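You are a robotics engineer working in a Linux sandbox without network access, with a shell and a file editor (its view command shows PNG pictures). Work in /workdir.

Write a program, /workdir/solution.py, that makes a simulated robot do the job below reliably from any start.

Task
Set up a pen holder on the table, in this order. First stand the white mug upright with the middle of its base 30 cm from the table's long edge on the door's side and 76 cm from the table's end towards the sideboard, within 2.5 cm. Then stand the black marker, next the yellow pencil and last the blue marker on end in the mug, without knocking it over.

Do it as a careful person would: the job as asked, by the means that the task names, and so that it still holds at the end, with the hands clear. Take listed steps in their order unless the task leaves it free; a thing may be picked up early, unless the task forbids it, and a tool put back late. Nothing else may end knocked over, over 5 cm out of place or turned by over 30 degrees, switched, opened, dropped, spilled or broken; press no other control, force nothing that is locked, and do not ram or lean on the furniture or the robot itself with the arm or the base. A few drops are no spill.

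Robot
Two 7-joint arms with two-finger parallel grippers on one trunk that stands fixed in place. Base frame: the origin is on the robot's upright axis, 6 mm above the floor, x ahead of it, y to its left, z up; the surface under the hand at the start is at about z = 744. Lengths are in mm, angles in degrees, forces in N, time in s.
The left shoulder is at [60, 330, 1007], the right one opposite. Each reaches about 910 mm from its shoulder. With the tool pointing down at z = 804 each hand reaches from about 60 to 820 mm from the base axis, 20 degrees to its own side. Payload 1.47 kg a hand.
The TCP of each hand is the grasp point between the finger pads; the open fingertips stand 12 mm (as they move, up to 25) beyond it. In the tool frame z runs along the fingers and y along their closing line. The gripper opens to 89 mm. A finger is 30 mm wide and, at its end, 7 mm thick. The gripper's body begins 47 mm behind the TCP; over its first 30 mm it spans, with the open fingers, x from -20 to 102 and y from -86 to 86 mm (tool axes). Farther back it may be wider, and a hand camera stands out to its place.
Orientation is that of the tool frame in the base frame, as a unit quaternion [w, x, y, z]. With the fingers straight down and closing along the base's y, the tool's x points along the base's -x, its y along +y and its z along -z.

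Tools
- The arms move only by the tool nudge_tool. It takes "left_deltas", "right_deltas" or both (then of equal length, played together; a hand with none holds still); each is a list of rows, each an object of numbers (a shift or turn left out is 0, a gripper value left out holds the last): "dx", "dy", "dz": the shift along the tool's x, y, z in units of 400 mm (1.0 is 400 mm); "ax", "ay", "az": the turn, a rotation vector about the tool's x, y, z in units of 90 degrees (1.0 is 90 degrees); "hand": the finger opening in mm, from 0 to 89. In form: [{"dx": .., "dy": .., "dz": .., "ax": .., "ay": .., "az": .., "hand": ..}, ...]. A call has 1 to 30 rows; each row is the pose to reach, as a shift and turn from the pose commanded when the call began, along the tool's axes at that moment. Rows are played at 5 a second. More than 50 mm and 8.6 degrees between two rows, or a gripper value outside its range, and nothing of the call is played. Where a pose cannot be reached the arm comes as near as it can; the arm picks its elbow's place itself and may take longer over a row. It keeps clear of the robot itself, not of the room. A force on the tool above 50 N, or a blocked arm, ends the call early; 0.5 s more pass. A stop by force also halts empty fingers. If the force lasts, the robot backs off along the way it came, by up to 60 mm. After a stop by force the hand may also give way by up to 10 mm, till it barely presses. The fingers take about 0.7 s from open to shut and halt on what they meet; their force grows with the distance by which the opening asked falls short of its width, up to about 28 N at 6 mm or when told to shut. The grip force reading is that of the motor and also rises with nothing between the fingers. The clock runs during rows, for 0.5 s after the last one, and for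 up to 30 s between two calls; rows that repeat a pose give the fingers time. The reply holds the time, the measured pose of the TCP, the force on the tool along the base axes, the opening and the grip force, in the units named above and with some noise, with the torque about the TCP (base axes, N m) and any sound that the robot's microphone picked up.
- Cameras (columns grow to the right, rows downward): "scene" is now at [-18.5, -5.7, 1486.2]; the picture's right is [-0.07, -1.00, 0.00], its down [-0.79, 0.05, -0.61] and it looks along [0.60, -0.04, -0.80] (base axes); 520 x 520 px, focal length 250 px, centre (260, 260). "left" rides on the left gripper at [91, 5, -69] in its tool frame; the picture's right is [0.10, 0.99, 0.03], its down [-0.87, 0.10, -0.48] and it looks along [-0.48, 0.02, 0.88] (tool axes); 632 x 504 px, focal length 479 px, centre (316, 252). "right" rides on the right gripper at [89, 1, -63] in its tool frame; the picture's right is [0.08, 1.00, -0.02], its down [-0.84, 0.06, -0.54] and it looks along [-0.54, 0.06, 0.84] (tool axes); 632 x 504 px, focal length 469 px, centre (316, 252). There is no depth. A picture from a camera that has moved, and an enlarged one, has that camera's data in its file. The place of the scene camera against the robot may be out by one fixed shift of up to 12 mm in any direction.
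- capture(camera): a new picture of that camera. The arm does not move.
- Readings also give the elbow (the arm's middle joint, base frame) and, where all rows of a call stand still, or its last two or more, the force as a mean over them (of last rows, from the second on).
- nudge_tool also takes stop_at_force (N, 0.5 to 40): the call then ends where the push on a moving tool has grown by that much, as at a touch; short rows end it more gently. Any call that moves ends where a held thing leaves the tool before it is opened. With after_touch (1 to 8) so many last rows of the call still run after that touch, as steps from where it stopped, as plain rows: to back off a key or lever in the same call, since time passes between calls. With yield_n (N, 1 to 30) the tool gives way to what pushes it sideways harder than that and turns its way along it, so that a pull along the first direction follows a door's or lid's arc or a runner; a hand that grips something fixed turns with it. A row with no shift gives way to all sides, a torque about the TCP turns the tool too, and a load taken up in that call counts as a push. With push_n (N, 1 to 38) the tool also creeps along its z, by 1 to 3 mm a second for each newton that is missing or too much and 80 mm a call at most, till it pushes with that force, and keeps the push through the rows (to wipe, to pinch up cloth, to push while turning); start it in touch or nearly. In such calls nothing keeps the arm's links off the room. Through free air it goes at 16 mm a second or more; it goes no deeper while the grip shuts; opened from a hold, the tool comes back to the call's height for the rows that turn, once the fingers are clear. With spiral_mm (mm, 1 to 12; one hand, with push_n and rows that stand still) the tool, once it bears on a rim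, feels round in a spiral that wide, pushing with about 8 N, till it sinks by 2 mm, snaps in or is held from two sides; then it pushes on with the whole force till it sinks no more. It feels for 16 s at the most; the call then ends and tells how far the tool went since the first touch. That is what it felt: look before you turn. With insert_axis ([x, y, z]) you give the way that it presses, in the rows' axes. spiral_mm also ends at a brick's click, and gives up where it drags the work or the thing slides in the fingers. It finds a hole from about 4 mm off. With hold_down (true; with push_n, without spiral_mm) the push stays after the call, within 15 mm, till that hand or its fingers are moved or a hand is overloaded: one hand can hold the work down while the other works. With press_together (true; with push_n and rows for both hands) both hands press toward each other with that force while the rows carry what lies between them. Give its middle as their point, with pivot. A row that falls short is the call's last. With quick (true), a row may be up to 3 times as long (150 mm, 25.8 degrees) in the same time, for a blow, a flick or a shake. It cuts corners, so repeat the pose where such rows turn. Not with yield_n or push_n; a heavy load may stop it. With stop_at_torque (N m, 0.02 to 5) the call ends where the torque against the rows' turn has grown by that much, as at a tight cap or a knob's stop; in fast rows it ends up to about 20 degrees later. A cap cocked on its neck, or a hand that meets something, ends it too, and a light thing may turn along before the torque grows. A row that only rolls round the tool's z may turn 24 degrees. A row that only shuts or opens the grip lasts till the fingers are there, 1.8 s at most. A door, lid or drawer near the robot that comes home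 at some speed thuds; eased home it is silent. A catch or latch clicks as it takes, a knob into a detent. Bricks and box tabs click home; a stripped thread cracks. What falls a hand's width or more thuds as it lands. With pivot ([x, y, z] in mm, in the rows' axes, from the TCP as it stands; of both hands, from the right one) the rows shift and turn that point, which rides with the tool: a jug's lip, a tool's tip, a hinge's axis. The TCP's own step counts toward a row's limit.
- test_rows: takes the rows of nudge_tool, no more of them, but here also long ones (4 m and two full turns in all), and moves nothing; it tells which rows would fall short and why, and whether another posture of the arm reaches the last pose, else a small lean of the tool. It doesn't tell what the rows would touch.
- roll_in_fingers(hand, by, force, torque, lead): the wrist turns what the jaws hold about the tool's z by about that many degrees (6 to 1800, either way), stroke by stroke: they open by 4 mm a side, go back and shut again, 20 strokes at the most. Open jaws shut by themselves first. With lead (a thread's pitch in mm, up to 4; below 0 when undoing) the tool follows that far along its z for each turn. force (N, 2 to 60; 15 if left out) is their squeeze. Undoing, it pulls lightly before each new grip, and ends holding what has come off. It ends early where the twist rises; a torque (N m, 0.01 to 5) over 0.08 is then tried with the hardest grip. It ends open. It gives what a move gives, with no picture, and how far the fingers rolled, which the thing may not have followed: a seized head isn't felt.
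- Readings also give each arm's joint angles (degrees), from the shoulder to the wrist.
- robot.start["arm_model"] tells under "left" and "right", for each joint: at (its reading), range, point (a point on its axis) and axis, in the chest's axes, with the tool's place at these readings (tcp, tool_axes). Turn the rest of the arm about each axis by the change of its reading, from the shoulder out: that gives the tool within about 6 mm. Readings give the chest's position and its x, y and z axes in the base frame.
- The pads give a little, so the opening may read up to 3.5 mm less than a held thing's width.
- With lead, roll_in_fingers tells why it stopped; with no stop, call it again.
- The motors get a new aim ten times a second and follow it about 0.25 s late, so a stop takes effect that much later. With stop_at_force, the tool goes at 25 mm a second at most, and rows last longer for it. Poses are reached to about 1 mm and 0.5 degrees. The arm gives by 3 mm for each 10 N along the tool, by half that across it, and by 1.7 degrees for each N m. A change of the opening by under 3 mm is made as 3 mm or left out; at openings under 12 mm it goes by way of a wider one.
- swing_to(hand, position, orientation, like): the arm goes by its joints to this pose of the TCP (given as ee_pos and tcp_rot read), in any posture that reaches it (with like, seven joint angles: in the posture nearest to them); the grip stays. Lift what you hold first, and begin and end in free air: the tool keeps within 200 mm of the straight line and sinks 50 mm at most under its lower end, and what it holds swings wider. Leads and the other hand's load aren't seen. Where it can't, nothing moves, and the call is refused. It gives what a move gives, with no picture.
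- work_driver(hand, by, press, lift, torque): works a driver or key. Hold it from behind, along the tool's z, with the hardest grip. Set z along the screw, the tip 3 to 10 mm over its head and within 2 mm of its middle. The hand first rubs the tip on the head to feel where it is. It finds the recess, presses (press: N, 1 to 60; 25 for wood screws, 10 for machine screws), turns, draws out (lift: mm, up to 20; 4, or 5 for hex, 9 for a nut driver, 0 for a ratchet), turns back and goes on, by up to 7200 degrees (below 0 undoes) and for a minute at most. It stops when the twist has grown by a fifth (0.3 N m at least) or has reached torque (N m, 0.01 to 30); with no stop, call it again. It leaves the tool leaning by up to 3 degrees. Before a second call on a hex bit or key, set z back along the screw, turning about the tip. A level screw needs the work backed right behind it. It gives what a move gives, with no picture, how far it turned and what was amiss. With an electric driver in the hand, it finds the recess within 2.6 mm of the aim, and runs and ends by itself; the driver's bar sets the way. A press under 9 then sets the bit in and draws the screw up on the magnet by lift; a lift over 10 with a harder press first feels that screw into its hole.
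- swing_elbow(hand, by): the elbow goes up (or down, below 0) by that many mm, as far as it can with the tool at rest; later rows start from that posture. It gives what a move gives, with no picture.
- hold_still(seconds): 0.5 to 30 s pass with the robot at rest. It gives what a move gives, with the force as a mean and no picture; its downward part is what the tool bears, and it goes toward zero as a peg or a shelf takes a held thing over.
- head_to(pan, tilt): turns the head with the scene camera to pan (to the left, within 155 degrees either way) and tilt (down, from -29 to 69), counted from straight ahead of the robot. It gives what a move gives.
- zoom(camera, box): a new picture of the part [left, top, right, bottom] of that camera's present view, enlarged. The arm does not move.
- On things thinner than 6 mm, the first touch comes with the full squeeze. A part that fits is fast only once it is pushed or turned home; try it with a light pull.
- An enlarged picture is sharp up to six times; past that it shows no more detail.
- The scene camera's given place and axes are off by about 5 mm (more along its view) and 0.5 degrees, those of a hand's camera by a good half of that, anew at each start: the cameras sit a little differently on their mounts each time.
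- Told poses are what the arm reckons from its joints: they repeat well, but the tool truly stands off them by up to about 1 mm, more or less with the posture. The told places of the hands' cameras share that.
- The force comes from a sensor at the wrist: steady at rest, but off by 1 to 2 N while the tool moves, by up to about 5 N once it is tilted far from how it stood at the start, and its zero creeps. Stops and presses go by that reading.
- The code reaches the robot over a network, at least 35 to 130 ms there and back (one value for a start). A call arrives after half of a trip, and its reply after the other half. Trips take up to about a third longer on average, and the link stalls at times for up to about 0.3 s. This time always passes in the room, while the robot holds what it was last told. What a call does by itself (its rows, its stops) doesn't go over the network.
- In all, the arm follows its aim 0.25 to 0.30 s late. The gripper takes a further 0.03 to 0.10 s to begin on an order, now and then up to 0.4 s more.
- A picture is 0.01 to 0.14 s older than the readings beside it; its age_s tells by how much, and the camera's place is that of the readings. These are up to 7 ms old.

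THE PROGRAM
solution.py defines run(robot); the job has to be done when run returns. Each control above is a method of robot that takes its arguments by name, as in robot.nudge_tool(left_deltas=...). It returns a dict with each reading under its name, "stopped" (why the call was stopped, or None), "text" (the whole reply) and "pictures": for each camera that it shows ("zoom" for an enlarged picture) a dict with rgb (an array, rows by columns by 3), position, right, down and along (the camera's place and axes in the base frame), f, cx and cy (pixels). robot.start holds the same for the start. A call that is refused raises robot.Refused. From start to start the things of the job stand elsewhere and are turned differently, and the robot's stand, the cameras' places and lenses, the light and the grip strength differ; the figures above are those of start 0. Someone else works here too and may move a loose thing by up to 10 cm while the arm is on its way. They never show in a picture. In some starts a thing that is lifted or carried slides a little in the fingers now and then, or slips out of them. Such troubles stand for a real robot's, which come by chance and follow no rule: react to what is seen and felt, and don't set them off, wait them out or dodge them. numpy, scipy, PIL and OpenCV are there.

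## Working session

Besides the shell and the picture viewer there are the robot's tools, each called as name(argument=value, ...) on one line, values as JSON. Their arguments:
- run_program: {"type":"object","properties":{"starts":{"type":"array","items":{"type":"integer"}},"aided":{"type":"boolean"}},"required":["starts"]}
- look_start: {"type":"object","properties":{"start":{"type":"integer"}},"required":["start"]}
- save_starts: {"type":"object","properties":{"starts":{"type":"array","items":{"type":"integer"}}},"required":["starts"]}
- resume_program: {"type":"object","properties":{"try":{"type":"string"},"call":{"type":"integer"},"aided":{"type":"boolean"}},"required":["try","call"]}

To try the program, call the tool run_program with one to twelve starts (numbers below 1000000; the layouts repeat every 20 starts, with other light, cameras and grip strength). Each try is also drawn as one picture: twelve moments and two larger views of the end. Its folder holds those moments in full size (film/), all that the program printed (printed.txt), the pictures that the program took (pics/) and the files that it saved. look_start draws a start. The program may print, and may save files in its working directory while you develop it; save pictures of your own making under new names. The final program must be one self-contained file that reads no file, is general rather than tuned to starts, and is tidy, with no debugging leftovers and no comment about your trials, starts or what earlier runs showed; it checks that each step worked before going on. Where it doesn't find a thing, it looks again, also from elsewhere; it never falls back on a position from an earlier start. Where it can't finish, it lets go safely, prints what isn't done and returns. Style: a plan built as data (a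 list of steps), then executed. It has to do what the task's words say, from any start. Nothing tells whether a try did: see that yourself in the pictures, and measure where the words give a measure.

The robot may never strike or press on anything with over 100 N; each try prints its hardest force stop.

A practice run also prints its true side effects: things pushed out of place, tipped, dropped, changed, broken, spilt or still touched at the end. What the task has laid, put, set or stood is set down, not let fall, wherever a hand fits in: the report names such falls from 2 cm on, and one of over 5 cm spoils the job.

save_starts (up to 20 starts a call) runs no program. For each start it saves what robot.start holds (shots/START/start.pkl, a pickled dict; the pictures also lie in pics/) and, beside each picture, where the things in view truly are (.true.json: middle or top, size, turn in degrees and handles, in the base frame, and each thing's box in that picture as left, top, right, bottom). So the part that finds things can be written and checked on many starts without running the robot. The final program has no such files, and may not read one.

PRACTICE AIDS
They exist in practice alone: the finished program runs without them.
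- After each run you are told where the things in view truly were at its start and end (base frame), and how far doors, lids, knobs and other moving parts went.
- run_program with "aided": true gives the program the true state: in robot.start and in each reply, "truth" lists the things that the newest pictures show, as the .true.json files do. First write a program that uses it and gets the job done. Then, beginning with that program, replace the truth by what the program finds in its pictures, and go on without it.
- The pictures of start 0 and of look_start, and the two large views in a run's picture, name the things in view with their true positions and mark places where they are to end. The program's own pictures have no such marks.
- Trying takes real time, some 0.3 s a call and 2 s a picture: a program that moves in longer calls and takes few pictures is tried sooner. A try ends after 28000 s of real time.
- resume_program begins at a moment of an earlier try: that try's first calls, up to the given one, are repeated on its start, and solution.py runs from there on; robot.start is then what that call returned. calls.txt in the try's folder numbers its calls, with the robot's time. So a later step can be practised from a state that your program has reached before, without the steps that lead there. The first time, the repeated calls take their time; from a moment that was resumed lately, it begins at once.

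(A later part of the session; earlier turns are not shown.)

```bash
cd /workdir && cat dev/build.sh && wc -l parts/* && cat parts/0_head.py parts/1_vision.py
```

```text
#!/bin/bash
# build.sh [tail]: final program has DEBUG lines stripped; a dev build keeps them and appends the tail
cd /workdir
(cat parts/*.py; echo; echo "DEBUG=[]") > dev/sol.py
if [ -n "$1" ]; then cat dev/sol.py "$@" > solution.py; else cat parts/*.py | grep -v 'DEBUG\.append' > solution.py; fi
  121 parts/0_head.py
  389 parts/1_vision.py
  260 parts/2_arm.py
  252 parts/3_scene.py
  545 parts/4_steps.py
   48 parts/5_plan.py
 1615 total
"""Set up a pen holder: stand the mug on its place, then stand three pens in it.

The robot stands at the table's long edge on the door's side, with the sideboard to its right.
Lengths are in mm and angles in degrees; places are in the base frame unless said otherwise.
"""
import copy
from collections import Counter
from contextlib import contextmanager
from dataclasses import dataclass
from functools import partial
from itertools import chain, product
from typing import Callable

import cv2
import numpy as np
from scipy import ndimage
from scipy.spatial.transform import Rotation

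# ---------------------------------------------------------------- the job and its things

FROM_EDGE = 300.0
FROM_END = 760.0
TABLE_HEIGHT_ABOUT = 748.0
TABLE_HEIGHT_SPREAD = 25.0

MUG_HEIGHT = 80.0
MUG_FLOOR = 4.0
MUG_INNER = 39.0
MUG_LIP = 41.5
MUG_OUTER = 43.0
HANDLE_REACH = 75.0


@dataclass(frozen=True)
class Pen:
    """`light_part` counts from the middle towards the head, which is the cap or the point.

    `lanes` are the azimuths at which the pen best leans on the mug's rim to leave the others room.
    """
    name: str
    colour: str
    length: float
    radius: float
    light_part: tuple
    lanes: tuple
    lean: float


BLACK_MARKER = Pen("black marker", "black", 135.0, 8.7, (-59.0, 20.0), lanes=(0,), lean=9.0)
PENCIL = Pen("yellow pencil", "yellow", 172.0, 3.7, (-86.0, 86.0), lanes=(180,), lean=7.0)
BLUE_MARKER = Pen("blue marker", "blue", 135.0, 8.7, (-59.0, 20.0), lanes=(90, -90), lean=9.0)
PENS = (BLACK_MARKER, PENCIL, BLUE_MARKER)


@dataclass
class PenPose:
    middle: np.ndarray
    to_head: np.ndarray

    def ends(self, pen):
        return self.middle + np.outer([-0.5, 0.5], pen.length * self.to_head)


# ---------------------------------------------------------------- geometry

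UP = np.array([0.0, 0.0, 1.0])


def norm(vector):
    return np.linalg.norm(vector, axis=-1)


def unit(vector):
    return vector / norm(vector)[..., None]


def level(azimuth):
    """The level unit vector(s) at this angle from straight ahead."""
    angle = np.radians(azimuth)
    return np.stack([np.cos(angle), np.sin(angle), np.zeros_like(angle)], axis=-1)


def azimuth_of(vector):
    return np.degrees(np.arctan2(vector[1], vector[0]))


def at_height(point, z):
    return np.array([point[0], point[1], z], float)


def turn(axis, angle):
    return cv2.Rodrigues(np.asarray(axis, float) * np.radians(angle))[0]


def grid(origin, row_axis, rows, column_axis, columns):
    """A flat lattice of points, as an array of rows by columns by 3."""
    return (origin + np.multiply.outer(rows, row_axis)[:, None]
            + np.multiply.outer(columns, column_axis)[None])


def robust_fit(terms, values, tolerance):
    """Linear least squares that shrugs off outliers; gives the weights and the residuals."""
    residuals = values - np.median(values)
    for slack in (4, 3, 2, 1, 1, 1):
        trust = 1 / (1 + (residuals / (slack * tolerance)) ** 2)
        weights = np.linalg.lstsq(terms * trust[:, None], values * trust, rcond=None)[0]
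        residuals = values - terms @ weights
    return weights, residuals


def best_fit(score, low, high):
    """The best parameters between `low` and `high`, by a random search that narrows down."""
    random = np.random.default_rng(0)
    trials = random.uniform(low, high, (8000, len(low)))
    for spread in (0.06, 0.04, 0.025, 0.015, 0.008, 0.004):
        leaders = trials[np.argsort(score(trials))[-50:]]
        scatter = random.normal(0, spread * np.subtract(high, low), (25, *leaders.shape))
        trials = np.vstack([leaders, *np.clip(leaders + scatter, low, high)])
    return trials[score(trials).argmax()]


# ---------------------------------------------------------------- seeing

# Weights on the logarithms of red, green and blue. Differences of these between two spots
# hardly depend on the exposure or on the colour of the light.
LIGHTNESS = np.array([0.5, 0.5, 0.0], np.float32)
PALENESS = np.array([0.0, 0.7, 0.3], np.float32)
BLUENESS = np.array([-1.0, 0.0, 1.0], np.float32)
YELLOWNESS = np.array([0.0, 1.0, -1.0], np.float32)
YELLOW_NOT_BROWN = np.array([-1.0, 2.0, -1.0], np.float32)


class View:
    """A picture with its camera. What it does not show reads as NaN."""

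    def __init__(self, picture):
        self.image = np.log(cv2.GaussianBlur(picture["rgb"].astype(np.float32), (0, 0), 0.6) + 12)
        self.position = np.array(picture["position"], float)
        self.axes = np.array([picture[name] for name in ("right", "down", "along")], float)
        self.focal = picture["f"]
        self.centre = np.array([picture["cx"], picture["cy"]]) - 0.5

    def pixels(self, points):
        seen = (points - self.position) @ self.axes.T
        return self.centre + self.focal * seen[..., :2] / np.maximum(seen[..., 2:], 1.0)

    def hide(self, corners):
        """Blanks what lies behind the convex body with these corners."""
        outline = cv2.convexHull(np.clip(self.pixels(corners), -9999, 9999).astype(np.int32))
        cover = cv2.fillConvexPoly(np.zeros(self.image.shape[:2], np.uint8), outline, 1)
        self.image[cover > 0] = np.nan

    def hide_post(self, foot, height, radius):
        ring = foot + radius * level(np.arange(0, 360, 30))
        self.hide(np.vstack([ring, ring + height * UP]))

    def colours(self, lattice):
        return cv2.remap(self.image, self.pixels(lattice).astype(np.float32), None,
                         cv2.INTER_LINEAR, borderValue=(np.nan,) * 3)


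def evidence(contrast, full):
    """Maps a contrast to 0..1, where `full` or more counts as 1 and the unseen as 0."""
    return np.clip(np.nan_to_num(contrast) / full, 0, 1)


def rise(values, span, axis=-1):
    """By how much the values grow from `span` samples before to `span` samples after."""
    kernel = np.zeros(2 * span + 1)
    kernel[[0, -1]] = -1, 1
    return np.nan_to_num(ndimage.correlate1d(values, kernel, axis=axis, mode="nearest"))


def picture_shift(first, second, around):
    """How far the wood's grain lies in the second view from where it is in the first; or None."""
    step, margin = 0.5, 50
    span = np.arange(-90.0, 90.0, step)
    grains = []
    for view in (first, second):
        shade = view.colours(grid(around, level(0), span, level(90), span)) @ LIGHTNESS
        grains.append(np.nan_to_num(cv2.GaussianBlur(shade, (0, 0), 2) - cv2.GaussianBlur(shade, (0, 0), 9)))
    match = cv2.matchTemplate(grains[1], grains[0][margin:-margin, margin:-margin], cv2.TM_CCOEFF_NORMED)
    peak = np.array(np.unravel_index(match.argmax(), match.shape))
    DEBUG.append(("shift", match.max(), (peak - margin) * step))
    return np.r_[(peak - margin) * step, 0] if match.max() > 0.5 else None


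def edge_support(views, origin, outward, offsets, stations):
    """For each offset along `outward`: the length over which dark wood gives way to light floor."""
    lattice = grid(origin, outward, offsets, np.cross(UP, outward), stations)
    votes = [evidence(rise(view.colours(lattice) @ PALENESS, 2, axis=0) - 0.08, 0.2) for view in views]
    votes = ndimage.uniform_filter1d(np.max(votes, axis=0), 3, axis=0)
    return votes.sum(axis=1) * (stations[1] - stations[0])


def find_table_corner(views, table_z):
    """Where the near edge meets the right end, and the direction across the table; or None."""
    origin = np.array([400.0, 0.0, table_z])
    offsets = np.arange(-180.0, 180.0, 2.0)
    lines = []
    for azimuth in np.arange(-15, 15.1, 0.25):
        support = edge_support(views, origin, -level(azimuth), offsets, np.arange(-500.0, 900.0, 6.0))
        lines.append((support.max(), azimuth, offsets[support.argmax()]))
    length, azimuth, offset = max(lines)
    if length < 400:
        return None
    across, along = level(azimuth), level(azimuth - 90)
    on_edge = origin - offset * across
    offsets = np.arange(450.0, 1100.0, 2.0)
    support = edge_support(views, on_edge, along, offsets, np.arange(50.0, 290.0, 3.0))
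    if support.max() < 110:
        return None
    return on_edge + offsets[support.argmax()] * along, across


def light_bars(view, centre, reach, pen):
    """The likeliest middles and azimuths of bars that have the size of the pen's light part."""
    step = 2.0
    length = round((pen.light_part[1] - pen.light_part[0]) / step)
    inner, outer = int(0.5 * pen.radius / step), round((1.25 * pen.radius + 4) / step)
    along_bar = np.r_[np.full(6, -0.3 / 6), np.zeros(2), np.full(length, 1 / length),
                      np.zeros(2), np.full(6, -0.3 / 6)]
    span = np.arange(-reach - pen.length / 2, reach + pen.length / 2, step)
    flat = view.colours(grid(centre, level(90), span, level(0), span)) @ LIGHTNESS
    pivot = (-span[0] / step,) * 2
    bars = []
    for azimuth in range(0, 180, 3):
        shade = cv2.warpAffine(flat, cv2.getRotationMatrix2D(pivot, azimuth, 1), flat.shape,
                               borderValue=np.nan)
        ridge = (np.minimum(np.roll(shade, inner, 0), np.roll(shade, -inner, 0))
                 - np.fmax(np.roll(shade, outer, 0), np.roll(shade, -outer, 0)))
        score = cv2.filter2D(evidence(ridge, 0.45), -1, along_bar[None])
        for _ in range(3):
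            row, column = np.unravel_index(score.argmax(), score.shape)
            middle = centre + span[row] * level(azimuth + 90) + span[column] * level(azimuth)
            bars.append((score[row, column], middle, azimuth))
            cv2.circle(score, (int(column), int(row)), 10, 0, -1)
    distinct = []
    for score, middle, azimuth in sorted(bars, key=lambda bar: -bar[0]):
        if score > 0.45 and all(norm(middle - other) > 16 for other, _ in distinct):
            distinct.append((middle, azimuth))
    return distinct[:6]


def facing(view, middle, direction):
    """The unit vector across a bar that points most nearly at the camera."""
    to_camera = view.position - middle
    return unit(to_camera - (to_camera @ direction) * direction)


def fit_bar_axis(view, middle, azimuth, pen):
    """Centres the axis between the bar's sides; also gives the share of it that has such sides."""
    half = 0.42 * (pen.light_part[1] - pen.light_part[0])
    stations, offsets = np.linspace(-half, half, 30), np.arange(-15.0, 15.1, 0.25)
    for _ in range(2):
        across = level(azimuth + 90) / facing(view, middle, level(azimuth))[2]
        colours = view.colours(grid(middle, level(azimuth), stations, across, offsets))
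        slope = rise(colours @ (LIGHTNESS + YELLOWNESS) if pen is PENCIL else np.exp(colours @ LIGHTNESS), 4)
        right = offsets[np.argmax(slope * (abs(offsets + pen.radius) < 5), axis=1)]
        left = offsets[np.argmin(slope * (abs(offsets - pen.radius) < 5), axis=1)]
        (shift, skew), residuals = robust_fit(np.c_[np.ones(30), stations], (left + right) / 2, 0.5)
        middle = middle + shift * across
        azimuth = azimuth_of(level(azimuth) + skew * across)
    sound = (abs(residuals) < 1.3) & (abs(left - right - 2 * pen.radius) < 4.5)
    DEBUG.append(("width", np.median(left - right), sound.mean()))
    return middle, level(azimuth), sound.mean()


def fit_bar_ends(view, middle, direction, pen):
    """Centres the bar between its ends; gives None if these are not seen.

    One end is enough for the pencil, whose pale eraser is lost against a light background.
    """
    half = (pen.light_part[1] - pen.light_part[0]) / 2
    stations = np.arange(-half - 25, half + 25, 0.5)
    front = facing(view, middle, direction)
    lines = grid(middle + 0.9 * pen.radius * front, np.cross(front, direction),
                 pen.radius * np.linspace(-0.5, 0.5, 5), direction, stations)
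    shade = view.colours(lines).mean(axis=0) @ (LIGHTNESS if pen is PENCIL else LIGHTNESS - 0.5 * BLUENESS)
    slope = ndimage.uniform_filter1d(np.clip(rise(shade, 4), -0.6, 0.6), 7)
    misfit = abs(stations[None] - stations[:, None] - 2 * half) / (2 * half)
    score = slope[:, None] - slope[None] - 2 * misfit - 9 * (misfit > 0.1)
    first, last = np.unravel_index(score.argmax(), score.shape)
    weaker, stronger = sorted([slope[first], -slope[last]])
    DEBUG.append(("ends", weaker, stronger, stations[last] - stations[first]))
    if weaker < 0.1 and not (pen is PENCIL and stronger > 0.35):
        return None
    return middle + direction * (stations[first] + stations[last]) / 2


def cross_section(view, middle, direction, start, end, offsets):
    """The colours across a bar, averaged along it from `start` to `end`."""
    across = np.cross(facing(view, middle, direction), direction)
    lattice = grid(middle, direction, np.linspace(start, end, 24), across, offsets)
    return np.ma.masked_invalid(view.colours(lattice)).mean(axis=0).filled(np.nan)


def read_marker(view, middle, direction, pen):
    """How well the cap beside a white barrel has this marker's colour, and where it lies."""
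    half = (pen.light_part[1] - pen.light_part[0]) / 2
    offsets = np.arange(-16.0, 16.1, 1.0)
    core = abs(offsets) <= 7
    barrel = cross_section(view, middle, direction, -30, 30, offsets)[core].mean(axis=0)
    ends = []
    for way in (direction, -direction):
        section = cross_section(view, middle, way, half + 17, half + 41, offsets)
        cap = section[core]
        flanks = np.array([section[:4].mean(axis=0), section[-4:].mean(axis=0)])
        shading = abs((cap[None] - flanks[:, None]) @ LIGHTNESS).mean(axis=1)
        stands_out = np.fmin.reduce(shading + 2 * (cap.mean(axis=0) - flanks) @ BLUENESS)
        blueness = np.sort((cap - barrel) @ BLUENESS)[-7:].mean()
        darkness = np.median((barrel - cap) @ LIGHTNESS)
        ends.append((np.nan_to_num(stands_out), blueness, darkness, way))
    (bare, *_), (capped, blueness, darkness, way) = sorted(ends, key=lambda end: end[0])
    DEBUG.append(("cap", bare, capped, blueness, darkness))
    if capped < max(0.15, bare + 0.1) or darkness + blueness < 0.55 or blueness < -0.25:
        return 0.0, way
    blue_not_black = blueness - 0.3 * darkness - 0.25
    return (blue_not_black if pen.colour == "blue" else min(-blue_not_black, 0.25)), way


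def read_pencil(view, middle, direction, pen):
    """How yellow all of a thin bar is against its ferrule, and where its point lies."""
    skin = middle + pen.radius * facing(view, middle, direction)

    def yellowness(way, start, end):
        """Taken from the yellower half of the width, as a face may glare."""
        section = cross_section(view, skin, way, start, end, np.linspace(-2.5, 2.5, 6))
        return np.sort(section @ YELLOWNESS)[3:].mean()

    body = min(yellowness(direction, start, start + 25) for start in (-50, -25, 0, 25))
    ends = []
    for way in (direction, -direction):
        neck = yellowness(way, 62, 70)
        bluntness = cross_section(view, skin, way, 76, 82, [-2.5, 2.5]).mean(axis=0) @ LIGHTNESS
        ends.append((neck - bluntness, neck, way))
    (_, ferrule, _), (_, neck, way) = sorted(ends, key=lambda end: end[0])
    DEBUG.append(("pencil", body, body - min(ferrule, neck), abs(ends[0][0] - ends[1][0])))
    return body - max(min(ferrule, neck) + 0.04, 0.02), way


def find_pen(pen, view, around, reach):
    """The pose of this pen where it lies on the table within `reach` of `around`; or None."""
    read = read_pencil if pen is PENCIL else read_marker
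    best, best_match = None, 0.0
    for middle, azimuth in light_bars(view, around + pen.radius * UP, reach, pen):
        middle, direction, soundness = fit_bar_axis(view, middle, azimuth, pen)
        DEBUG.append(("bar", middle.round(), soundness))
        middle = fit_bar_ends(view, middle, direction, pen) if soundness > 0.82 else None
        if middle is not None:
            match, to_head = read(view, middle, direction, pen)
            if match > best_match:
                best = PenPose(middle - np.mean(pen.light_part) * to_head, to_head)
                best_match = match + 0.05
                DEBUG.append(("best", soundness, *DEBUG[-1][1:]))
    return best


def track_pen(view, pen, pose):
    """Refines a lying pen's pose in a close view; gives None if it no longer lies there."""
    offset = np.mean(pen.light_part)
    expected = pose.middle + offset * pose.to_head
    middle, direction, soundness = fit_bar_axis(view, expected, azimuth_of(pose.to_head), pen)
    centred = fit_bar_ends(view, middle, direction, pen)
    DEBUG.append(("track", soundness, middle - expected, centred is not None and centred - middle))
    if soundness < 0.55 or direction @ pose.to_head < np.cos(np.radians(6)):
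        return None
    return PenPose((middle if centred is None else centred) - offset * direction, direction)


def fit_rim(view, centre):
    """Fits a circle to the inner edge of the mug's blue rim: its centre, radius and seen share."""
    rays, radii = level(np.arange(0, 360, 4)), np.arange(MUG_LIP - 6, MUG_LIP + 6, 0.25)
    for _ in range(3):
        slope = rise(view.colours(centre + rays[:, None] * radii[:, None]) @ LIGHTNESS, 4)
        seen = slope.min(axis=1) < -0.12
        if seen.sum() < 20:
            return centre, 0.0, 0.0
        edge = radii[slope.argmin(axis=1)][seen]
        (radius, *shift), residuals = robust_fit(np.c_[np.ones(len(edge)), rays[seen, :2]], edge, 0.5)
        centre = centre + np.r_[shift, 0]
    return centre, radius, np.sum(abs(residuals) < 1.2) / len(rays)


def find_mug(view, around, reach):
    """The middle of the base of the upright mug within `reach` of `around`; or None."""
    step = 1.0
    span = np.arange(-reach - MUG_OUTER, reach + MUG_OUTER, step)
    lattice = grid(around + MUG_HEIGHT * UP, level(0), span, level(90), span)
    flat = view.colours(lattice)
    flat = np.dstack([-flat @ LIGHTNESS, 2 * flat @ BLUENESS])
    score = np.zeros(flat.shape[:2])
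    for ray in level(np.arange(0, 360, 15))[:, :2]:
        rim, wall = (np.roll(flat, tuple(-np.round(ray * radius / step).astype(int)), (0, 1))
                     for radius in (MUG_LIP + 1.5, MUG_LIP - 3))
        score += evidence((rim - wall).min(axis=2), 0.4) / 24
    best, best_match = None, 0.95
    for _ in range(3):
        row, column = np.unravel_index(score.argmax(), score.shape)
        centre, radius, share = fit_rim(view, lattice[row, column])
        in_view = np.isfinite(view.colours(centre + MUG_LIP * level(np.arange(0, 360, 4))[None])).mean()
        match = (score[row, column] + share) / max(in_view, 0.6)
        DEBUG.append(("mug", score[row, column], radius, share, in_view, match))
        if match > best_match and abs(radius - MUG_LIP) < 3:
            best, best_match = at_height(centre, around[2]), match
        cv2.circle(score, (int(column), int(row)), 20, 0, -1)
    return best


def find_handle(view, mug):
    """The azimuth of the mug's handle in a view from above."""
    azimuths = np.arange(0, 360, 3)
    radii = np.linspace(MUG_OUTER + 10, HANDLE_REACH - 7, 10)
    lattice = mug + 0.8 * MUG_HEIGHT * UP + level(azimuths)[:, None] * radii[:, None]
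    shade = np.nan_to_num(view.colours(lattice) @ PALENESS).min(axis=1)
    return float(azimuths[ndimage.uniform_filter1d(shade, 3, mode="wrap").argmax()])


def looks(colour, tint):
    """How much colours, given as their tint against white, look like the named one (0..1)."""
    lightness, blueness = tint @ LIGHTNESS, tint @ BLUENESS
    if colour == "white":
        return evidence(lightness + 0.5, 0.6) * evidence(0.45 - abs(blueness), 0.15)
    if colour == "black":
        return evidence(0.1 - lightness, 0.5) * evidence(0.45 - abs(blueness - 0.1), 0.2)
    if colour == "blue":
        return evidence(blueness - 0.3, 0.25)
    return evidence(tint @ YELLOW_NOT_BROWN - 0.15, 0.2)


def pen_likeness(view, mug, pen, middles, to_heads):
    """How well a view of the mug shows the pen in each of many poses: its shape, and its paint."""
    stations = np.linspace(-0.48, 0.48, 24) * pen.length
    coloured = abs(stations) < 68 if pen is PENCIL else stations != np.clip(stations, *pen.light_part)
    axis = middles[:, None] + stations[:, None] * to_heads[:, None]
    across = unit(np.cross(view.position - middles, to_heads))
    offsets = [np.cross(to_heads, across) * 0.9 * pen.radius]
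    offsets += [across * side * (pen.radius + margin) for margin in (-1.7, 2) for side in (1, -1)]
    lattice = axis[:, :, None] + np.stack(offsets, axis=1)[:, None]
    span = np.linspace(-26, 26, 15)
    inside = view.colours(grid(mug + MUG_HEIGHT * UP, level(0), span, level(90), span))
    white = np.ma.median(np.ma.masked_invalid(inside.reshape(-1, 3)), axis=0).filled(np.nan)
    tint = view.colours(lattice.reshape(len(axis), -1, 3)).reshape(lattice.shape) - white
    skin, contrast = tint[:, :, 0], tint[:, :, 1:3] - tint[:, :, 3:]
    outline = evidence(norm(contrast) + abs(contrast @ BLUENESS), 0.5)
    outline = (outline.mean(axis=2) + outline.min(axis=2)) / 2
    paint = looks(pen.colour, skin)
    likeness = np.where(coloured, paint, 1 - paint if pen is PENCIL else looks("white", skin))
    likeness *= 0.25 + 0.75 * outline
    sight = view.position - axis
    depth = mug[2] + MUG_HEIGHT - axis[..., 2]
    at_rim = axis + sight * (depth / sight[..., 2])[..., None]
    likeness[(depth > 0) & (norm((at_rim - mug)[..., :2]) > MUG_INNER)] = 0.45
    # What stands out of the mug tells more than what is in its shade.
    return np.array([np.average(likeness, 1, np.where(depth < 0, 1, 0.35)),
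                     np.average(paint, 1, (coloured & (depth < 0)) + 1e-6)])


def find_standing_pen(views, mug, pen):
    """The foot and the top of the pen where it stands in the mug; or None."""
    def ends(trials):
        foot, at_rim = (np.c_[xy / np.maximum(norm(xy), 1)[:, None] * (MUG_INNER + 1 - pen.radius),
                              np.full(len(xy), z)]
                        for xy, z in ((trials[:, :2], MUG_FLOOR), (trials[:, 2:4], MUG_HEIGHT)))
        return mug + foot, mug + foot + pen.length * unit(at_rim - foot)

    def likeness(trials):
        foot, top = ends(trials)
        to_head = np.sign(trials[:, 4:]) * unit(top - foot)
        return np.mean([pen_likeness(view, mug, pen, (foot + top) / 2, to_head) for view in views], axis=0)

    best = best_fit(lambda trials: [1, 0.25] @ likeness(trials), [-1] * 5, [1] * 5)[None]
    DEBUG.append(("standing", pen.name, *likeness(best)[:, 0], *(np.vstack(ends(best)) - mug).round()))
    shape, paint = likeness(best)[:, 0]
    return np.vstack(ends(best)) if shape > 0.55 and shape + paint > 1 else None


def find_held_pen(view, mug, pen, pinch, hinge, ends):
    """The foot and the top of a held pen: `ends` unless it has visibly swung; None if it is far off."""
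    to_foot = unit(ends[0] - ends[1])
    arm = (ends.mean(axis=0) - pinch) @ to_foot

    def poses(trials):
        along = level(trials[:, 0]) @ [to_foot, np.cross(hinge, to_foot), hinge]
        return pinch + (arm + trials[:, 1:2]) * along + trials[:, 2:3] * np.cross(hinge, along), along

    def likeness(trials):
        middles, along = poses(trials)
        return pen_likeness(view, mug, pen, middles, np.sign(trials[:, 3:]) * along)[0]

    fits = np.array([best_fit(likeness, [-12, -8, -5, -1], [12, 12, 5, 1]),
                     best_fit(likeness, [-120, -60, -5, -1], [45, 12, 5, 1])])
    near, far = likeness(fits)
    DEBUG.append(("heldfit", fits[:, :3].round(1).tolist(), near, far))
    if near < max(0.27, far - 0.12):
        return None
    if abs(fits[0, 0]) < 3.5:
        return ends
    middle, along = (values[0] for values in poses(fits * [1, 0, 1, 1]))
    return middle + np.outer([0.5, -0.5], pen.length * along)


def mug_has_moved(view, mug):
    """Whether a view in which the mug may be partly hidden speaks against its being there."""
    found = find_mug(view, mug, 110)
    if found is not None:
        return norm(found - mug) > 7
    return fit_rim(view, mug + MUG_HEIGHT * UP)[2] < 0.15
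```

```bash
cd /workdir && cat parts/2_arm.py parts/3_scene.py
```

```text
# ---------------------------------------------------------------- the robot

FINGERTIP = 25.0
TOUCH_FORCE = 3.0
# The gripper's shape as balls (x, y, z, radius) in the tool's frame; a finger's y counts from its pad.
FINGER_BALLS = [*((x, 3.5, z, 4) for x in (-11, 0, 11) for z in (21, 12)),
                (-7, 8, -2, 9), (7, 8, -2, 9), (0, 18, -20, 17), (0, 25, -45, 20)]
HAND_BALLS = [(0, 20, -82, 36), (0, -20, -82, 36), (25, 0, -66, 19), (55, 0, -82, 20), (60, 0, -115, 25),
              (0, 0, -125, 44), (0, 0, -175, 44), (0, 0, -235, 55)]


class Setback(Exception):
    """A step did not go as planned; it may be tried again."""


class Mishap(Setback):
    """A setback by chance, which says nothing against the way the step was tried."""


class Refusal(Setback):
    """The robot did not take a call, and nothing has moved."""


def tool_axes(heading, slant):
    """Fingers down, then raised by `slant` towards `heading`; the camera is on that side."""
    ahead, (cos, sin, _) = level(heading), level(slant)
    x, z = cos * ahead + sin * UP, sin * ahead - cos * UP
    return np.column_stack([x, np.cross(z, x), z])


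class Kinematics:
    """The kinematics of one arm."""

    LEVER = 300.0

    def __init__(self, start, name):
        model = start["arm_model"][name]
        chest, chest_axes = np.array(start["chest position"]), np.array(start["chest axes"])
        self.rest = np.array(model["at"])
        self.points = np.array(model["point"]) @ chest_axes + chest
        self.axes = unit(np.array(model["axis"]) @ chest_axes)
        self.tcp = np.array(model["tcp"]) @ chest_axes + chest
        self.tool = Rotation.from_matrix((np.array(model["tool_axes"]) @ chest_axes).T).as_matrix()
        self.low, self.high = (np.array(model["range"]) + [8, -8]).T
        # The elbow stays a little bent, and the wrist does not fold the camera onto the forearm.
        self.low[3], self.low[5], self.high[5] = 18, -40, 140

    def bearing(self, point):
        """The azimuth from the shoulder to a point."""
        return azimuth_of(point - self.points[0])

    def forward(self, joints):
        """The tool's place and axes, and each joint's point and axis."""
        rotation, shift = np.eye(3), np.zeros(3)
        points, axes = np.zeros((7, 3)), np.zeros((7, 3))
        for i in range(7):
            points[i], axes[i] = rotation @ self.points[i] + shift, rotation @ self.axes[i]
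            rotation = rotation @ turn(self.axes[i], joints[i] - self.rest[i])
            shift = points[i] - rotation @ self.points[i]
        return rotation @ self.tcp + shift, rotation @ self.tool, points, axes

    def solve(self, place, tool, seed):
        """Joint angles near `seed` for a pose, with the upper arm hardly twisted; or None."""
        joints = np.array(seed, float)
        for _ in range(40):
            at, turned, points, axes = self.forward(joints)
            error = np.r_[place - at, self.LEVER * cv2.Rodrigues(tool @ turned.T)[0].ravel()]
            jacobian = np.vstack([np.cross(axes, at - points).T, self.LEVER * axes.T])
            pull = np.clip(joints, self.low, self.high) - joints
            stiffness = np.where(pull != 0, 3600.0, 0.0)
            pull[2], stiffness[2] = -joints[2], 16.0
            change = np.degrees(np.linalg.solve(
                jacobian.T @ jacobian + np.diag(stiffness + 4 + 0.3 * error @ error),
                jacobian.T @ error + stiffness * np.radians(pull)))
            if abs(change).max() < 0.1:
                break
            joints += change * min(1.0, 20 / abs(change).max())
        in_range = (joints > self.low - 3).all() and (joints < self.high + 3).all()
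        return joints if in_range and norm(error) < 2 else None

    def shifted(self, joints, place):
        """A like posture with the tool at `place`, or nearer by as much as keeps the elbow bent."""
        outward = level(self.bearing(place))
        for shortfall in (0, 35, 70, 120, 180):
            found = self.solve(place - shortfall * outward, self.forward(joints)[1], joints)
            if found is not None and found[3] > 32:
                return found
        return joints

    def postures(self, place, tool):
        """The distinct elbow-up postures that reach a pose."""
        to_wrist = place - 240 * tool[:, 2] - self.points[0]
        found = []
        for forearm_twist in (0, 90, -90) if norm(to_wrist) < 730 else ():
            seed = np.array([azimuth_of(to_wrist) * np.sign(self.axes[0, 2]), 10, 0, 100,
                             forearm_twist, 55, 0])
            _, turned, _, axes = self.forward(seed)
            seed[6] = azimuth_of([turned[:, 1] @ tool[:, 1], np.cross(turned[:, 1], tool[:, 1]) @ axes[6]])
            joints = self.solve(place, tool, seed)
            if joints is not None and all(abs(joints - other).max() > 10 for other in found):
                found.append(joints)
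        return found


def strain(joints):
    """How awkward a posture is: twisted, stretched, with a straight wrist or near a limit."""
    _, _, upper, elbow, forearm, wrist, roll = joints
    excess = [abs(upper), 45 - elbow, elbow - 160, abs(forearm) - 115, 20 - wrist, abs(roll) - 115]
    return 0.2 * np.maximum(excess, 0).sum()


class Link:
    """Passes calls on to the robot and keeps its newest readings."""

    def __init__(self, robot):
        self.robot = robot
        self.readings = dict(robot.start)

    def call(self, control, **arguments):
        try:
            reply = getattr(self.robot, control)(**arguments)
        except self.robot.Refused as refusal:
            raise Refusal(f"{control} was refused: {refusal}") from refusal
        self.readings.update(reply)
        return reply


class Hand:
    """One arm with its gripper and camera."""

    def __init__(self, link, name):
        self.link, self.name = link, name
        self.side = 1 if name == "left" else -1
        self.arm = Kinematics(link.readings, name)
        self.load = None
        view = View(link.readings["pictures"][name])
        self.lens = self.axes.T @ (view.position - self.place)
        self.lens_axes = Rotation.from_matrix(self.axes.T @ view.axes.T).as_matrix()
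        self.lens_error = np.zeros(3)

    def reading(self, what):
        return np.array(self.link.readings[f"{self.name}_{what}"], float)

    @property
    def place(self):
        return self.reading("ee_pos")

    @property
    def axes(self):
        return Rotation.from_quat(np.roll(self.reading("tcp_rot"), -1)).as_matrix()

    @property
    def joints(self):
        return self.reading("joint angles")

    @property
    def opening(self):
        return float(self.reading("gripper_width"))

    def move(self, control, **arguments):
        """Makes a move and sees that the load is still held; tells whether it was stopped."""
        stopped = self.link.call(control, **arguments)["stopped"]
        if self.load is not None and self.opening < 2:
            name, self.load = self.load.name, None
            raise Mishap(f"the {name} has slipped out of the fingers")
        return bool(stopped)

    def glide(self, place, axes=None, step=25.0, stop_at_force=None, opening=None):
        """Moves the tool in a straight line by `step` a row; tells whether it was stopped."""
        shift = self.axes.T @ (place - self.place)
        twist = np.zeros(3)
        if axes is not None:
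            twist = Rotation.from_matrix(self.axes.T @ axes).as_rotvec(degrees=True)
        count = int(np.clip(np.ceil(max(norm(shift) / step, norm(twist) / 5)), 1, 30))
        whole = np.r_[shift / 400, twist / 90]
        rows = []
        for share in np.arange(1, count + 1) / count:
            rows.append(dict(zip(("dx", "dy", "dz", "ax", "ay", "az"), (share * whole).tolist())))
            if opening is not None:
                rows[-1]["hand"] = float(self.opening + share * (opening - self.opening))
        guard = {} if stop_at_force is None else {"stop_at_force": stop_at_force}
        return self.move("nudge_tool", **{f"{self.name}_deltas": rows}, **guard)

    def swing(self, joints):
        """Goes to a posture by the joints, or else in short lines; tells whether it got there."""
        place, axes, _, _ = self.arm.forward(joints)
        orientation = np.roll(Rotation.from_matrix(axes).as_quat(), 1)
        try:
            stopped = self.move("swing_to", hand=self.name, position=place.tolist(),
                                orientation=orientation.tolist(), like=joints.tolist())
        except Refusal:
            DEBUG.append(("REFUSED", self.name, self.joints.tolist(), place.tolist(), orientation.tolist(), joints.tolist()))
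            stopped = any(self.glide(*self.arm.forward(between)[:2])
                          for between in np.linspace(self.joints, joints, 5)[1:])
        return not stopped and norm(self.place - place) < 15

    def grip(self, opening):
        if abs(opening - self.opening) > 2:
            self.link.call("nudge_tool", **{f"{self.name}_deltas": [{"hand": float(opening)}] * 3})

    def take(self, load, width):
        """Shuts the fingers on a load that should hold them about `width` apart."""
        before = self.opening
        self.grip(0)
        if abs(self.opening - width) > 4.5:
            if self.opening > 2:
                self.grip(before)
            raise Setback(f"the fingers did not get hold of the {load.name}")
        self.load = load

    def let_go(self, opening):
        self.grip(opening)
        self.load = None

    def in_base(self, points):
        return self.place + np.asarray(points) @ self.axes.T

    def in_tool(self, points):
        return (np.asarray(points) - self.place) @ self.axes

    def look(self):
        """A picture from the hand's camera, with the fingers blanked."""
        view = View(self.link.call("capture", camera=self.name)["pictures"][self.name])
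        view.position += self.axes @ self.lens_error
        profile = [(-1, FINGERTIP + 2), (9, FINGERTIP + 2), (34, -12), (44, -45), (-1, -45)]
        for side in (1, -1):
            view.hide(self.in_base([(x, side * (self.opening / 2 + y), z)
                                    for y, z in profile for x in (-18, 18)]))
        return view

    def body(self, joints, opening, load=None):
        """Balls (x, y, z, radius) that fill the fingers, the hand, the forearm and the load."""
        place, axes, points, _ = self.arm.forward(joints)
        fingers = [(x, side * (opening / 2 + y), z, r) for x, y, z, r in FINGER_BALLS for side in (1, -1)]
        camera = (*(self.lens - 12 * self.lens_axes[:, 2]), 27)
        balls = np.array([*fingers, *HAND_BALLS, camera, *(() if load is None else load.balls())])
        balls[:, :3] = place + balls[:, :3] @ axes.T
        forearm = np.c_[np.linspace(points[3], points[5], 5), np.full(5, 70.0)]
        return np.vstack([balls, forearm])


@dataclass
class Load:
    """What a hand holds: a round thing whose `ends` are its foot and its top in the tool's frame."""
    name: str
    ends: np.ndarray
    radius: float

    @property
    def slant(self):
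        """The tool's slant at which the load lies level."""
        x, _, z = self.ends[0] - self.ends[1]
        return np.degrees(np.arctan2(z, x))

    def balls(self):
        foot, top = self.ends
        inset = self.radius * unit(top - foot)
        return np.c_[np.linspace(foot + inset, top - inset, 16), np.full(16, self.radius)]


# ---------------------------------------------------------------- the workplace

SEARCH_REACH = 300.0
CLEARANCE = 30.0
FAILURE_COST = 12.0


class Clutter:
    """A map of where the table is not bare."""

    CELL = 3.0

    def __init__(self, corner, across):
        self.cells = grid(corner, across, np.arange(12.0, 600.0, self.CELL),
                          np.cross(UP, across), np.arange(30.0, 1480.0, self.CELL))
        self.covered = np.zeros(self.cells.shape[:2], bool)

    def update(self, view):
        colours = view.colours(self.cells)
        seen = np.isfinite(colours[..., 0])
        if seen.any():
            unlike_wood = colours - np.median(colours[seen], axis=0)
            thing = (unlike_wood @ PALENESS > 0.62) | (unlike_wood @ BLUENESS > 0.7)
            self.covered[seen] = ndimage.binary_opening(thing, np.ones((2, 2)))[seen]

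    def erase(self, start, end, radius):
        along = np.clip((self.cells - start) @ (end - start) / max(norm(end - start) ** 2, 1), 0, 1)
        self.covered &= norm((self.cells - start - along[..., None] * (end - start))[..., :2]) > radius

    def posts(self):
        """Upright posts (x, y, top, radius) over the clutter; wider things are taken as taller."""
        depth = ndimage.distance_transform_edt(self.covered) * self.CELL
        spine = self.covered & (depth > ndimage.maximum_filter(depth, 3) - 0.9 * self.CELL)
        radius = depth[spine]
        height = np.interp(radius, [0, 18, 50], [0, 32, 130])
        return np.c_[self.cells[spine] + np.outer(height, UP), radius]


def gap(balls, posts):
    """The least distance between any of the balls and any of the posts."""
    beside = norm(balls[:, None, :2] - posts[None, :, :2]) - posts[:, 3]
    above = balls[:, None, 2] - posts[:, 2]
    distance = np.hypot(np.maximum(beside, 0), np.maximum(above, 0)) + np.maximum(beside, above).clip(max=0)
    return (distance - balls[:, 3:]).min(initial=np.inf)


def roominess(room, enough):
    """The merit of having this much room; the last few millimetres count most."""
    return np.minimum(room, enough) + 2 * np.minimum(room, 5)


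def lowest_point(balls):
    return (balls[:, 2] - balls[:, 3]).min()


class Workplace:
    """The robot, what it knows of the table, and its ways to move and look about there."""

    def __init__(self, robot):
        self.link = Link(robot)
        self.hands = self.left, self.right = Hand(self.link, "left"), Hand(self.link, "right")
        self.table_z = TABLE_HEIGHT_ABOUT
        self.goal = self.across = self.clutter = None
        self.measured = False
        self.head_error = np.zeros(3)
        self.mug = self.handle = None
        self.lying = {}  # the poses of the pens on the table
        self.standing = {}  # the feet and tops of the pens in the mug, counted from its base
        self.lifted = set()
        self.failures = Counter()

    @contextmanager
    def on_trial(self, choice):
        """Holds a setback against a grip or another choice, so that the next try differs."""
        try:
            yield
        except Setback as setback:
            self.failures[choice] += not isinstance(setback, Mishap)
            raise

    def on_table(self, x, y):
        return np.array([x, y, self.table_z], float)

    def beside_goal(self, beyond, to_left):
        return self.goal + beyond * self.across + to_left * np.cross(UP, self.across)

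    def from_edge(self, points):
        return FROM_EDGE + (points - self.goal) @ self.across

    def handle_posts(self):
        reaches = () if self.mug is None or self.handle is None else (50, 59, 68)
        posts = [(*(self.mug + MUG_HEIGHT * UP + reach * level(self.handle)), 8) for reach in reaches]
        return np.reshape(posts, (-1, 4))

    def mug_posts(self):
        rays = () if self.mug is None else level(np.arange(0, 360, 10))
        posts = [(*(self.mug + MUG_HEIGHT * UP + (MUG_INNER + MUG_OUTER) / 2 * ray), 3) for ray in rays]
        return np.vstack([*posts, self.handle_posts()])

    def pen_posts(self):
        posts = [np.c_[self.mug + np.linspace(foot, top, 16), np.full(16, pen.radius)]
                 for pen, (foot, top) in self.standing.items() if self.mug is not None]
        return np.vstack([np.zeros((0, 4)), *posts])

    def clutter_posts(self):
        return np.zeros((0, 4)) if self.clutter is None else self.clutter.posts()

    def posts(self):
        return np.vstack([self.clutter_posts(), self.mug_posts(), self.pen_posts()])

    def headroom(self, hand, joints, posts):
        balls = hand.body(joints, hand.opening, hand.load)
        return min(gap(balls, posts), lowest_point(balls) - self.table_z)

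    def route(self, hand, target):
        """Postures that lead to `target` along the lowest way that keeps clear of everything."""
        start, posts = hand.joints, self.posts()
        here, there = hand.arm.forward(start)[0], hand.arm.forward(target)[0]
        tightest_end = min(self.headroom(hand, joints, posts) for joints in (start, target))

        def room_at(joints):
            """Straight above its ends, the way may be as tight as these are."""
            above_end = norm((hand.arm.forward(joints)[0] - [here, there])[:, :2]).min() < 12
            return self.headroom(hand, joints, posts) + above_end * max(CLEARANCE + 4 - tightest_end, 0)

        legs = int(max(abs(target - start).max() / 70, norm(there - here) / 330)) + 1
        best, best_room = None, 0.0
        for lift in (0, 40, 80, 120, 160, 200, 230, 260, 300, 350):
            lowest = min(here[2], there[2]) + lift
            stops = [start]
            for share in np.linspace(0, 1, legs + 1):
                joints, place = start + share * (target - start), here + share * (there - here)
                if 0 < share < 1 or place[2] < lowest - 5:
                    stops.append(hand.arm.shifted(joints, at_height(place, max(place[2], lowest))))
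            stops.append(target)
            room = min(room_at(joints) for one, other in zip(stops, stops[1:])
                       for joints in np.linspace(one, other, 11)[1:])
            if room > best_room:
                best, best_room = stops[1:], room
            if room >= CLEARANCE:
                break
        DEBUG.append(("route", hand.name, lift, legs, tightest_end, best_room))
        if best is None:
            raise Setback(f"the {hand.name} arm has no clear way")
        return best

    def travel(self, hand, target):
        for joints in self.route(hand, target):
            if abs(joints - hand.joints).max() > 1 and not hand.swing(joints):
                raise Setback(f"the {hand.name} arm was stopped on its way")

    def go_to(self, hand, place, axes):
        postures = hand.arm.postures(place, axes)
        if not postures:
            raise Setback(f"a place is out of the {hand.name} arm's reach")
        self.travel(hand, min(postures, key=strain))

    def park(self, *hands):
        """Takes arms to their own sides, out of the other's way and of the head camera's view."""
        for hand in hands:
            place = self.on_table(280, 600 * hand.side) + 310 * UP
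            if norm(place - hand.place) > 40:
                self.go_to(hand, place, tool_axes(50 * hand.side, 0))

    def other(self, hand):
        return self.left if hand is self.right else self.right

    def nearest_hand(self, point):
        return self.left if point[1] > 0 else self.right

    def look_at(self, hand, point, height=330.0, twist=0.0):
        """A picture of a point of the table from above it, or as nearly so as the arm reaches."""
        self.park(self.other(hand))
        outward = hand.arm.bearing(point)
        for shortfall in (0, 60, 120, 180, 260):
            lens = point + height * UP - shortfall * level(outward)
            along = unit(point - 0.14 * height * level(outward) - lens)
            right = unit(np.cross(along, level(outward)))
            axes = turn(UP, twist) @ np.column_stack([right, np.cross(along, right), along]) @ hand.lens_axes.T
            if hand.arm.postures(lens - axes @ hand.lens, axes):
                break
        self.go_to(hand, lens - axes @ hand.lens, axes)
        hand.grip(89)
        return hand.look()

    def head_views(self, points, width):
        """Enlarged pictures of the head camera, each showing about `width` round a point."""
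        whole = View(self.link.call("capture", camera="scene")["pictures"]["scene"])
        size, views = whole.image.shape[0], []
        for point in points:
            half = whole.focal * width / 2 / ((point - whole.position) @ whole.axes[2])
            middle = np.clip(whole.pixels(point), half, size - half)
            box = np.r_[middle - half, middle + half].astype(int).tolist()
            views.append(View(self.link.call("zoom", camera="scene", box=box)["pictures"]["zoom"]))
            views[-1].position += self.head_error
        return views

    def head_view_of_mug(self):
        return self.head_views([self.mug + 120 * UP], 330)[0]

    def note_clutter(self, view):
        """Maps what a view shows on the table, but for the mug, whose shape is known."""
        view = copy.deepcopy(view)
        if self.mug is not None:
            view.hide_post(self.mug, MUG_HEIGHT, HANDLE_REACH + 10 if self.handle is None else MUG_OUTER + 6)
            for x, y, top, radius in np.vstack([self.mug_posts(), self.pen_posts()]):
                view.hide_post(self.on_table(x, y), top - self.table_z, radius + 8)
        self.clutter.update(view)

    def overview(self):
        """The head camera's views of the table with the arms aside, each with its middle."""
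        self.park(*self.hands)
        points = [self.beside_goal(-70, offset) for offset in (0, 370, -370)]
        return list(zip(self.head_views(points, 680), points))

    def sights(self):
        """Views of the table, each with its middle: the head camera's, then those of the hands."""
        yield from self.overview()
        for offsets in product((-170, 60), (0, 260, 500, -260, -500)):
            point = self.beside_goal(*offsets)
            yield self.look_at(self.nearest_hand(point), point, 420), point

    def search(self, name, find, confirm, last_seen):
        """Looks for a thing where it was last seen and then all over, till a close look confirms it."""
        finds = (find(view, middle, SEARCH_REACH) for view, middle in self.sights())
        for seen in chain([last_seen], finds):
            confirmed = None if seen is None else confirm(seen)
            if confirmed is not None:
                return confirmed
        raise Setback(f"the {name} is not to be seen")

    def find_lying(self, pen, view, around, reach):
        """The pose of a pen on the table, leaving out what is in the mug or past the edge; or None."""
        if self.mug is not None:
            view = copy.deepcopy(view)
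            view.hide_post(self.mug, MUG_HEIGHT, MUG_OUTER)
        lying = find_pen(pen, view, around, reach)
        return lying if lying is not None and self.from_edge(lying.middle) > 10 else None

    def bare_spot(self, hand, around, spread, room, posts, easy_reach=640):
        """The point near `around` within easy reach that has most room, of which `room` is enough."""
        span = np.linspace(-spread, spread, 15)
        spots = grid(around, self.across, span, np.cross(UP, self.across), span).reshape(-1, 3)

        def merit(spot):
            reach = norm((spot - hand.arm.points[0])[:2])
            return (min(gap(np.r_[spot, 0][None], posts), self.from_edge(spot), room)
                    - abs(reach - np.clip(reach, 380, easy_reach)) - 0.05 * norm(spot - around))

        return max(spots, key=merit)
```

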